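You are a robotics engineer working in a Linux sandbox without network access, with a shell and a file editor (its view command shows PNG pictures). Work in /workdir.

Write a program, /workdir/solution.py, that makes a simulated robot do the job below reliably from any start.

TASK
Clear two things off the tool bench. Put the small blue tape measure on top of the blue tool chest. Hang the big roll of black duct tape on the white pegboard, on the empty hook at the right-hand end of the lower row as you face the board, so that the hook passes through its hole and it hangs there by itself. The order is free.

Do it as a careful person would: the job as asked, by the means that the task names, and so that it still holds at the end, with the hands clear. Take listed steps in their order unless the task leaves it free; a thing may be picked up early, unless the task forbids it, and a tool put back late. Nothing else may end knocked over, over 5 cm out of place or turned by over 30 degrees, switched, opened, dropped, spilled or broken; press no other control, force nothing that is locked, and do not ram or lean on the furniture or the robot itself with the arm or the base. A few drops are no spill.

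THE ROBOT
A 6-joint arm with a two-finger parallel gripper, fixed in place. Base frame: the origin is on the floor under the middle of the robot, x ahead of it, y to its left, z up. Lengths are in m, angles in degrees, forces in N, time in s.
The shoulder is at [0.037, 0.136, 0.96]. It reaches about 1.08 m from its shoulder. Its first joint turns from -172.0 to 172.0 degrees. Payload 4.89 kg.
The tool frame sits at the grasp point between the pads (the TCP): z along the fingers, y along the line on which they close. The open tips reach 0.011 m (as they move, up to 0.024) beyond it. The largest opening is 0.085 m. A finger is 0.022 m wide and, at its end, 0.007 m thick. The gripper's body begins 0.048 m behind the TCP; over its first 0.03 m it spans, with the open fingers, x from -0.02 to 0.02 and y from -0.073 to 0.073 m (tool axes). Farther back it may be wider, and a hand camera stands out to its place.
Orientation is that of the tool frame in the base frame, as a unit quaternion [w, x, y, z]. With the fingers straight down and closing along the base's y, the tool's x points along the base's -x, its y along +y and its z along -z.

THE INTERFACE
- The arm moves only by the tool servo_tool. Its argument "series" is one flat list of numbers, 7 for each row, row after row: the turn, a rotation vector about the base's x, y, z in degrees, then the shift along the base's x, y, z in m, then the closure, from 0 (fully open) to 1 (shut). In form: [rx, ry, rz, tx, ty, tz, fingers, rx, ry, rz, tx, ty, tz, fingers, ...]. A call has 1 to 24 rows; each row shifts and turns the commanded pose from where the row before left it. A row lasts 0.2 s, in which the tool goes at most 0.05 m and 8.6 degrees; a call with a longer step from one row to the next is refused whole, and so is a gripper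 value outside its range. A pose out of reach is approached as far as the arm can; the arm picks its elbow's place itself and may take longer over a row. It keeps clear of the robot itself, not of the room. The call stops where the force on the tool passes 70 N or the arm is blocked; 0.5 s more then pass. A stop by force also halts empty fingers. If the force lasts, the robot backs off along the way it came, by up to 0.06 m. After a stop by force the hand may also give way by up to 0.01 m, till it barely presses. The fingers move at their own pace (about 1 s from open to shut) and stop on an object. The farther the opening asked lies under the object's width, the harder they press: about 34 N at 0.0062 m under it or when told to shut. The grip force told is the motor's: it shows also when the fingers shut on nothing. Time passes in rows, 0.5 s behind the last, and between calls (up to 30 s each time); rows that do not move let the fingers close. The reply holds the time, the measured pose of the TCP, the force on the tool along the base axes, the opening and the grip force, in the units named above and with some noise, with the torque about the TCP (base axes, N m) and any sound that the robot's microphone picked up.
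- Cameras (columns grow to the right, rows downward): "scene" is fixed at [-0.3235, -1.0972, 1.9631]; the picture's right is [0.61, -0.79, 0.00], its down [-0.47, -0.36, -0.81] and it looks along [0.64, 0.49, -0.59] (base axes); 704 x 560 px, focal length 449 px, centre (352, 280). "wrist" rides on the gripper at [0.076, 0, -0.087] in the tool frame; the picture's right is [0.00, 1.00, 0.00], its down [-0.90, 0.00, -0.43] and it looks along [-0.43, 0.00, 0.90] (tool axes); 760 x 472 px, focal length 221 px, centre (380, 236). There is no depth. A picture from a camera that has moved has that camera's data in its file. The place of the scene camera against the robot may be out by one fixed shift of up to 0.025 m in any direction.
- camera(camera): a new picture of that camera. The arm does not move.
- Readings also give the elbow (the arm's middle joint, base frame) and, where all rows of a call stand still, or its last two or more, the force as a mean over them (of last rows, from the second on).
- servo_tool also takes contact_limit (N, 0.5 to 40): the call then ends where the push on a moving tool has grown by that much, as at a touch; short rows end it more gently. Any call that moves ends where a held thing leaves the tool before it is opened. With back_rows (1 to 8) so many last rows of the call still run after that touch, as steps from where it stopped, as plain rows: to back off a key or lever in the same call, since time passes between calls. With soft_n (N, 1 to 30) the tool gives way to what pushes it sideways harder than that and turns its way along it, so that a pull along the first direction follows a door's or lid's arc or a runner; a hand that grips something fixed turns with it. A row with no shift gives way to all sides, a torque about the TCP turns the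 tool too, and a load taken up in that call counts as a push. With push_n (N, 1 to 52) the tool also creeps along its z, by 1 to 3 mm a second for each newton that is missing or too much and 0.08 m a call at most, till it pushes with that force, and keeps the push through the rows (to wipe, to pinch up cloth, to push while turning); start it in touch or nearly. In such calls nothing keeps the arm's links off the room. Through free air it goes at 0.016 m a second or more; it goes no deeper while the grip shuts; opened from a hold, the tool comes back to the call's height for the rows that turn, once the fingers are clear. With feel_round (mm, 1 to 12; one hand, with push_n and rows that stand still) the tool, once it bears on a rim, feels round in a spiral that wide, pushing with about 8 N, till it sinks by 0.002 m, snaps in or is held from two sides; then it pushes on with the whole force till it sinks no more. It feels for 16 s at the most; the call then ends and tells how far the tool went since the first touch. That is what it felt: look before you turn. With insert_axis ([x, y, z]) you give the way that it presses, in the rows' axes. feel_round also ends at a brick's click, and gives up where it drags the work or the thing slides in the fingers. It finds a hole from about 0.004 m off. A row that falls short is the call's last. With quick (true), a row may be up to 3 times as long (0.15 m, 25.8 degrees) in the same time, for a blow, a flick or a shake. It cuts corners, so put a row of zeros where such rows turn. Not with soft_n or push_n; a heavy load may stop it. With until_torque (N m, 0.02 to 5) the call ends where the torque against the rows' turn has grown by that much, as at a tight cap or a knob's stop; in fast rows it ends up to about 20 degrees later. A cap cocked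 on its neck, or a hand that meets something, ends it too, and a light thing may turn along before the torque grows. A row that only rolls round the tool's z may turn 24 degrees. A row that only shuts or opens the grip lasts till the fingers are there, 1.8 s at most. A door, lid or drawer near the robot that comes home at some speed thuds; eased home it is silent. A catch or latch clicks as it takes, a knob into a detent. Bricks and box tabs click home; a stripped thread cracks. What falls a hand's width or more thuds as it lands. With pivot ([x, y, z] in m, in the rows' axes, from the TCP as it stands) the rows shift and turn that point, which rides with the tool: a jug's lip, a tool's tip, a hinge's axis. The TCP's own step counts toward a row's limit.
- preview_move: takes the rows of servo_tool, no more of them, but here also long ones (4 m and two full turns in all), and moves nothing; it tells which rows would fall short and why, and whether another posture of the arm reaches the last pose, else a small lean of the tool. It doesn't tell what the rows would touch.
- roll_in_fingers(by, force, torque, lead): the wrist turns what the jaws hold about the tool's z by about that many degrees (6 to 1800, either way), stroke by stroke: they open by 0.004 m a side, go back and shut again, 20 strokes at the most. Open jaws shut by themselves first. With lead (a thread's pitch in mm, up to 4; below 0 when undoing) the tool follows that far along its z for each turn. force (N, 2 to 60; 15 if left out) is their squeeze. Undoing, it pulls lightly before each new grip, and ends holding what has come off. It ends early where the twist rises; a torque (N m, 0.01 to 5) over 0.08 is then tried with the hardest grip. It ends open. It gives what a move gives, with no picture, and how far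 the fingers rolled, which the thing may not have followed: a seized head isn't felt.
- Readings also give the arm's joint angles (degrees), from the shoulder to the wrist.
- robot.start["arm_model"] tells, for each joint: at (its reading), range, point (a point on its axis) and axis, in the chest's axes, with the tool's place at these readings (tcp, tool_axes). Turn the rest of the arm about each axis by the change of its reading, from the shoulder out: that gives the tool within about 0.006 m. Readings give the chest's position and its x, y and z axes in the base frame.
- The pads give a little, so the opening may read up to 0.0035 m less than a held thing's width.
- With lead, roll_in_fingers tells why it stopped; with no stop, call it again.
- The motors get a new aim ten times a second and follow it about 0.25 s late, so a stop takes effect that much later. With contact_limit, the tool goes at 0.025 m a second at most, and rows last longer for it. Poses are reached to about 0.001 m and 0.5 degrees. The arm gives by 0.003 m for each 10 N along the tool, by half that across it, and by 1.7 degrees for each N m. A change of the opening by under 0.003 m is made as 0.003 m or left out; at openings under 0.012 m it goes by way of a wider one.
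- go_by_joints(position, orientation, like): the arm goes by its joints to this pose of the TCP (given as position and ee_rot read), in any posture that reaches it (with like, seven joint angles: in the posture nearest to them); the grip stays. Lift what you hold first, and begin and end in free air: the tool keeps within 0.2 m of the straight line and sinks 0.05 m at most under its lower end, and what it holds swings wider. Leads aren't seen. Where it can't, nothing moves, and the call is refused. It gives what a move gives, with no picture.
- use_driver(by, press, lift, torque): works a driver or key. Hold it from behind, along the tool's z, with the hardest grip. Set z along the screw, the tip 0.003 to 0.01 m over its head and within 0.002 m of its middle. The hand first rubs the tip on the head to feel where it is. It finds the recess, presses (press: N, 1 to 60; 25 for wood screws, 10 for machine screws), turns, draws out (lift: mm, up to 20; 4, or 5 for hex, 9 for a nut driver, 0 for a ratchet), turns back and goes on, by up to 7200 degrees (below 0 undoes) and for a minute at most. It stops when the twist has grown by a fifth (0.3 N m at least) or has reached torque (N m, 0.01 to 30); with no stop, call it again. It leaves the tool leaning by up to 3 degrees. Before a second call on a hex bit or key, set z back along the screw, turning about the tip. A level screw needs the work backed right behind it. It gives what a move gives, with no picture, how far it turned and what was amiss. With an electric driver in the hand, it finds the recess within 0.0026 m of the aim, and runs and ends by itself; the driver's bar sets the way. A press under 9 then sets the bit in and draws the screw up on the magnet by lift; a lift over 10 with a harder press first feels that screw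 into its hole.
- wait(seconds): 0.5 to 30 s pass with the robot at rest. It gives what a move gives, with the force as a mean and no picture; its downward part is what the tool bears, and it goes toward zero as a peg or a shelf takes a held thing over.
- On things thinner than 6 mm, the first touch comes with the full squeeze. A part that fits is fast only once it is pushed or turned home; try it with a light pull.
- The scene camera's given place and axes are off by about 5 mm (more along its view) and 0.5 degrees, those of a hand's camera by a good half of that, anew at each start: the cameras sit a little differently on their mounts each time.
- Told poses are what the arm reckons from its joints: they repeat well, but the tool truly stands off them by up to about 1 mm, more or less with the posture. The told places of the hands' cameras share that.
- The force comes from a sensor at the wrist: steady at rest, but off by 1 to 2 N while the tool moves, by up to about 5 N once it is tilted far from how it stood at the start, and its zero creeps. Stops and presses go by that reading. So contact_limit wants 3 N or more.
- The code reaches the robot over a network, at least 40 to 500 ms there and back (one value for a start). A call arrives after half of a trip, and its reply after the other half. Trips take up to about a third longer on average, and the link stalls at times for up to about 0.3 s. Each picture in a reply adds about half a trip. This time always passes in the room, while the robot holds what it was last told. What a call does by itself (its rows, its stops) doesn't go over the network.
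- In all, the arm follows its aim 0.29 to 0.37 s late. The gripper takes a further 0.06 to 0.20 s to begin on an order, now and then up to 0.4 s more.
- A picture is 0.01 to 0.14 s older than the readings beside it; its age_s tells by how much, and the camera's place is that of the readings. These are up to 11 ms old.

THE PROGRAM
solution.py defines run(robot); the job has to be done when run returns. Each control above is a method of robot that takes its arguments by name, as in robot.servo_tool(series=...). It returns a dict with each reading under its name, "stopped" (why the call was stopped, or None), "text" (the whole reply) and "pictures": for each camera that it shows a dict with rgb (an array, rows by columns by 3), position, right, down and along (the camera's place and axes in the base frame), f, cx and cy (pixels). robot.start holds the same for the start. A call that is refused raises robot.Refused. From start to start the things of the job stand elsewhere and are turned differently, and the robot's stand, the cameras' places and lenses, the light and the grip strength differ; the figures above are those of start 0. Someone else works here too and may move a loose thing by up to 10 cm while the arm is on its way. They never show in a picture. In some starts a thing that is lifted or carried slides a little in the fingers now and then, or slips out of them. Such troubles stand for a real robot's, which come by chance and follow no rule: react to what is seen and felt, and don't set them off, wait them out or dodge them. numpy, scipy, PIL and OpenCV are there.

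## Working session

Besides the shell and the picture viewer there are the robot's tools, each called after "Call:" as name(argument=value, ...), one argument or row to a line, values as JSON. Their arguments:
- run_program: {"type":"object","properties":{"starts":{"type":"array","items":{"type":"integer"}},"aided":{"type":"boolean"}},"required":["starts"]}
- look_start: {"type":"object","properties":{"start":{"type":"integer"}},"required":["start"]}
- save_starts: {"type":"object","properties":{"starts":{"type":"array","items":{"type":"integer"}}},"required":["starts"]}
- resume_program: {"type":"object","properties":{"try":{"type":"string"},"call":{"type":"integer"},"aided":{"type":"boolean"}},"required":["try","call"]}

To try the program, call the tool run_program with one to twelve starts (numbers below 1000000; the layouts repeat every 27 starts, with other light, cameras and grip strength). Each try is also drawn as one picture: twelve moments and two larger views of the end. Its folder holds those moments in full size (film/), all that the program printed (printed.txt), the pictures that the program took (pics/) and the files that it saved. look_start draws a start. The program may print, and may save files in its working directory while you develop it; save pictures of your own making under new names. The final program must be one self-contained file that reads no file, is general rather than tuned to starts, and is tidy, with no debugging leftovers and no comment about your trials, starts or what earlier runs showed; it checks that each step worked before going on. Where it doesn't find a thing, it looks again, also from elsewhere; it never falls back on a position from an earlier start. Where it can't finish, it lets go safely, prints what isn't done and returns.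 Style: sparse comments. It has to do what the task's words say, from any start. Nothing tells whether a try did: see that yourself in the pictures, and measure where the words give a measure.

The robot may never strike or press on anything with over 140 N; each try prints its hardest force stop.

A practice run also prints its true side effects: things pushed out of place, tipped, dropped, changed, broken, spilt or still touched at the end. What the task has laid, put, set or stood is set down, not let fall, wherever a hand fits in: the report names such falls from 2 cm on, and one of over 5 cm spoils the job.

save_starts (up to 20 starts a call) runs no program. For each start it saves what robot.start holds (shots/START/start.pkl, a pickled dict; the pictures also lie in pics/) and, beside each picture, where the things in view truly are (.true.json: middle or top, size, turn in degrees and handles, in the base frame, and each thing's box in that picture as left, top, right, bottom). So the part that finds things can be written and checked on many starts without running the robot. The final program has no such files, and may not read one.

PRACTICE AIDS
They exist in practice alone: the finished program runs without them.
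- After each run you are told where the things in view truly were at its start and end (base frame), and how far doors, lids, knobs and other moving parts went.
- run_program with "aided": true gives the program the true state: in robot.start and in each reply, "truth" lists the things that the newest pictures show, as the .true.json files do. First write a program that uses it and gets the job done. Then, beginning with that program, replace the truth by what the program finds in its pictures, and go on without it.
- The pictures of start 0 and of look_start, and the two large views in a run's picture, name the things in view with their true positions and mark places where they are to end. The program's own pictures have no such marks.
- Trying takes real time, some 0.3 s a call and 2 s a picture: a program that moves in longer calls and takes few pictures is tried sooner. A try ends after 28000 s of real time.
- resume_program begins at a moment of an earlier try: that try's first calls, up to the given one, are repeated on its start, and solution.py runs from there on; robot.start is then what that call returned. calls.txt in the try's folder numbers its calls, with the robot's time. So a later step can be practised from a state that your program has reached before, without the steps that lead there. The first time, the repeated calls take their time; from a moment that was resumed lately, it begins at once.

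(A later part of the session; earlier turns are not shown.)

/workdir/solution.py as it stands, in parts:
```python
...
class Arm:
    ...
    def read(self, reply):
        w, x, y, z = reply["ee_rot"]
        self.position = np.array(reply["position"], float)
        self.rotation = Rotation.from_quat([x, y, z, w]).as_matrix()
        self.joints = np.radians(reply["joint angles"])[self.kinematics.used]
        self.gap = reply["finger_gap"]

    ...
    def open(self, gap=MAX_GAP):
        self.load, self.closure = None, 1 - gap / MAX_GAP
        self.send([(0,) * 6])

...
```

```bash
cd /workdir && cmp solution.py dev/final_v2.py && cmp solution.py runs/029_start431/solution.py && echo "final build unchanged"
python3 - <<'EOF'
import glob,cv2,numpy as np,collections
ds=sorted(glob.glob('runs/02[789]_start4*')); print(len(ds))
c=collections.Counter(); n=collections.defaultdict(list); ims=[]
for d in ds:
    L=open(d+'/printed.txt').read().strip().split('\n')
    for l in L: c[l]+=1
    for l in set(L): n[l].append(d[-3:])
    if any('slipped' in l for l in L): n['any slip'].append(d[-3:])
    im=cv2.imread(d+'/film.png')[600:1000,68:572]
    im=cv2.resize(im,(400,318),interpolation=cv2.INTER_AREA); cv2.putText(im,d[-3:],(5,20),0,.7,(0,0,255),2); ims.append(im)
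for k in n: print(k,c[k],len(n[k]),n[k] if len(n[k])<20 else '')
ims+= [np.zeros_like(ims[0])]*3
cv2.imwrite('viz/ends.jpg',np.vstack([np.hstack(ims[i:i+5]) for i in range(0,30,5)]))
EOF
grep -n "" runs/028_start415/calls.txt | sed -n 30,150p | awk '{printf "%s %s|",$2,substr($4,1,3)}'; echo
```

```text
final build unchanged
27
Done. 27 27 
hang_roll: the fingers closed to 0.000 m instead of 0.021 m 1 1 ['407']
place_measure: it slipped out of the fingers 19 9 ['408', '411', '417', '423', '424', '426', '427', '429', '431']
any slip 0 13 ['408', '411', '415', '417', '420', '421', '423', '424', '426', '427', '429', '430', '431']
hang_roll: it slipped out of the fingers 16 8 ['415', '417', '420', '421', '423', '424', '427', '430']
hang_roll: it has moved 2 2 ['417', '429']
place_measure: the tape measure was not found 1 1 ['423']
48.9 cam|50.8 ser|52.7 ser|52.9 pre|55.0 ser|55.2 pre|58.6 ser|60.3 ser|62.9 ser|63.9 ser|64.0 pre|65.1 ser|65.2 cam|71.8 pre|75.0 ser|75.1 cam|76.5 ser|80.7 ser|80.8 cam|82.7 ser|84.7 ser|84.8 pre|86.0 ser|86.1 pre|89.6 ser|91.3 ser|93.9 ser|94.8 ser|95.0 pre|96.1 ser|96.3 cam|103.5 pre|106.8 ser|107.0 cam|108.3 ser|112.3 ser|112.4 cam|114.4 ser|116.3 ser|116.6 pre|117.7 ser|117.9 pre|120.0 ser|121.8 ser|124.3 ser|125.3 ser|125.4 pre|127.3 ser|127.5 cam|130.9 pre|134.1 ser|134.2 cam|135.7 ser|139.6 ser|139.8 cam|142.0 ser|144.1 ser|144.2 pre|145.3 ser|145.5 pre|149.0 ser|150.7 ser|153.3 ser|154.3 ser|154.4 pre|155.5 ser|155.7 cam|164.5 pre|167.7 ser|167.8 cam|169.2 ser|173.3 ser|173.5 cam|175.4 ser|177.3 ser|177.5 pre|179.6 ser|179.8 pre|181.9 ser|183.6 ser|186.2 ser|187.1 ser|187.3 pre|189.2 ser|189.3 cam|198.6 pre|201.8 ser|201.9 cam|203.2 ser|207.3 ser|207.5 cam|209.6 ser|211.6 ser|211.7 pre|213.8 ser|215.6 ser|218.1 ser|219.0 ser|219.2 pre|221.9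 ser|222.0 cam|227.8 pre|230.9 ser|231.0 cam|232.5 ser|236.6 ser|236.7 cam|238.9 ser|240.8 ser|240.9 pre|242.1 ser|242.2 pre|244.4 ser|246.2 ser|248.7 ser|249.7 ser|249.8 pre|251.8 ser|251.9 cam|258.0 pre|261.2 ser|
```

View /workdir/viz/ends.jpg

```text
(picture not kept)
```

View /workdir/runs/028_start415/film.png

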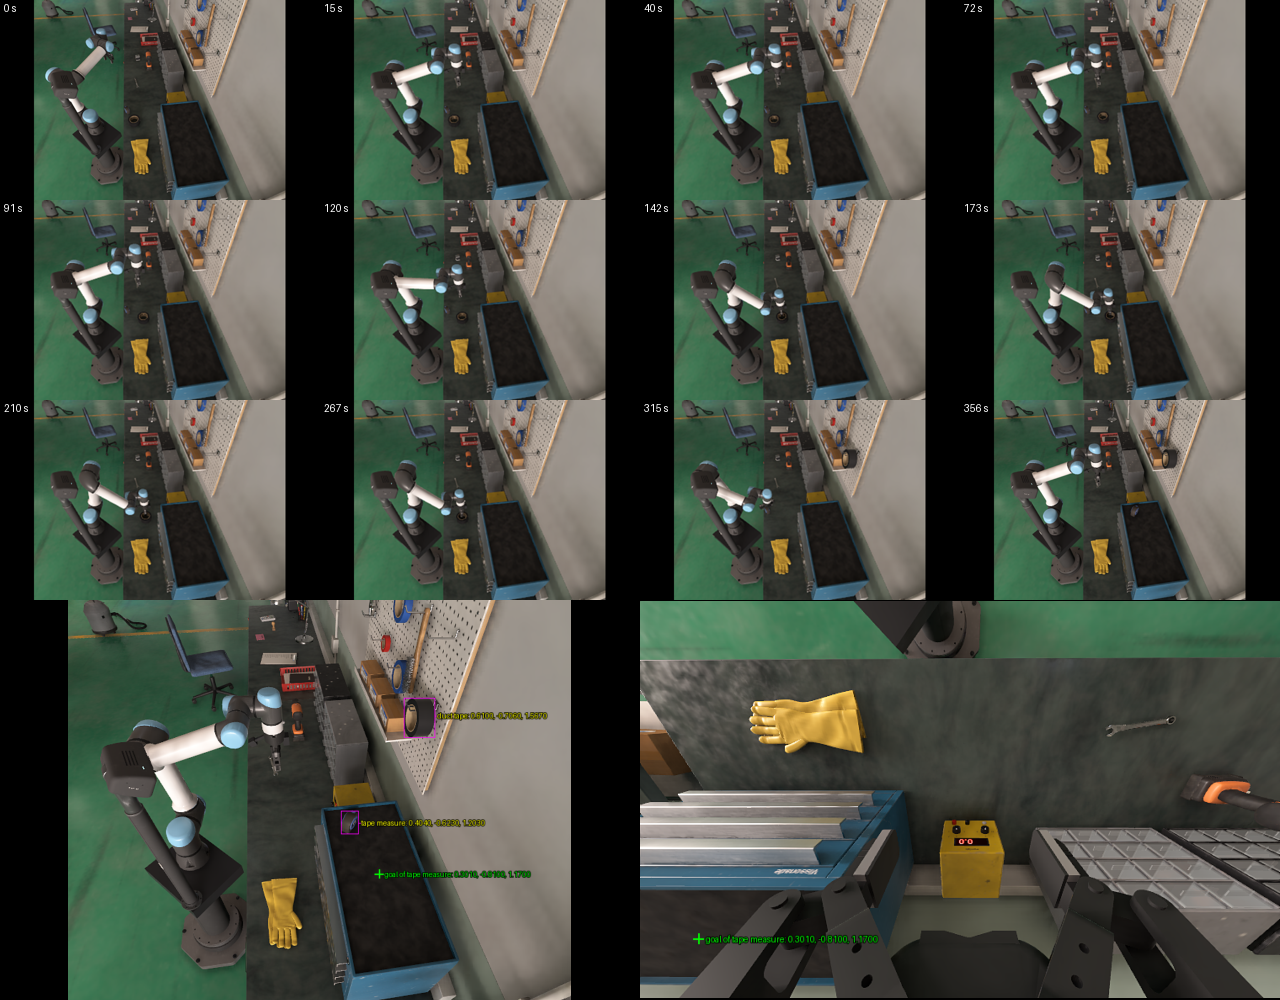

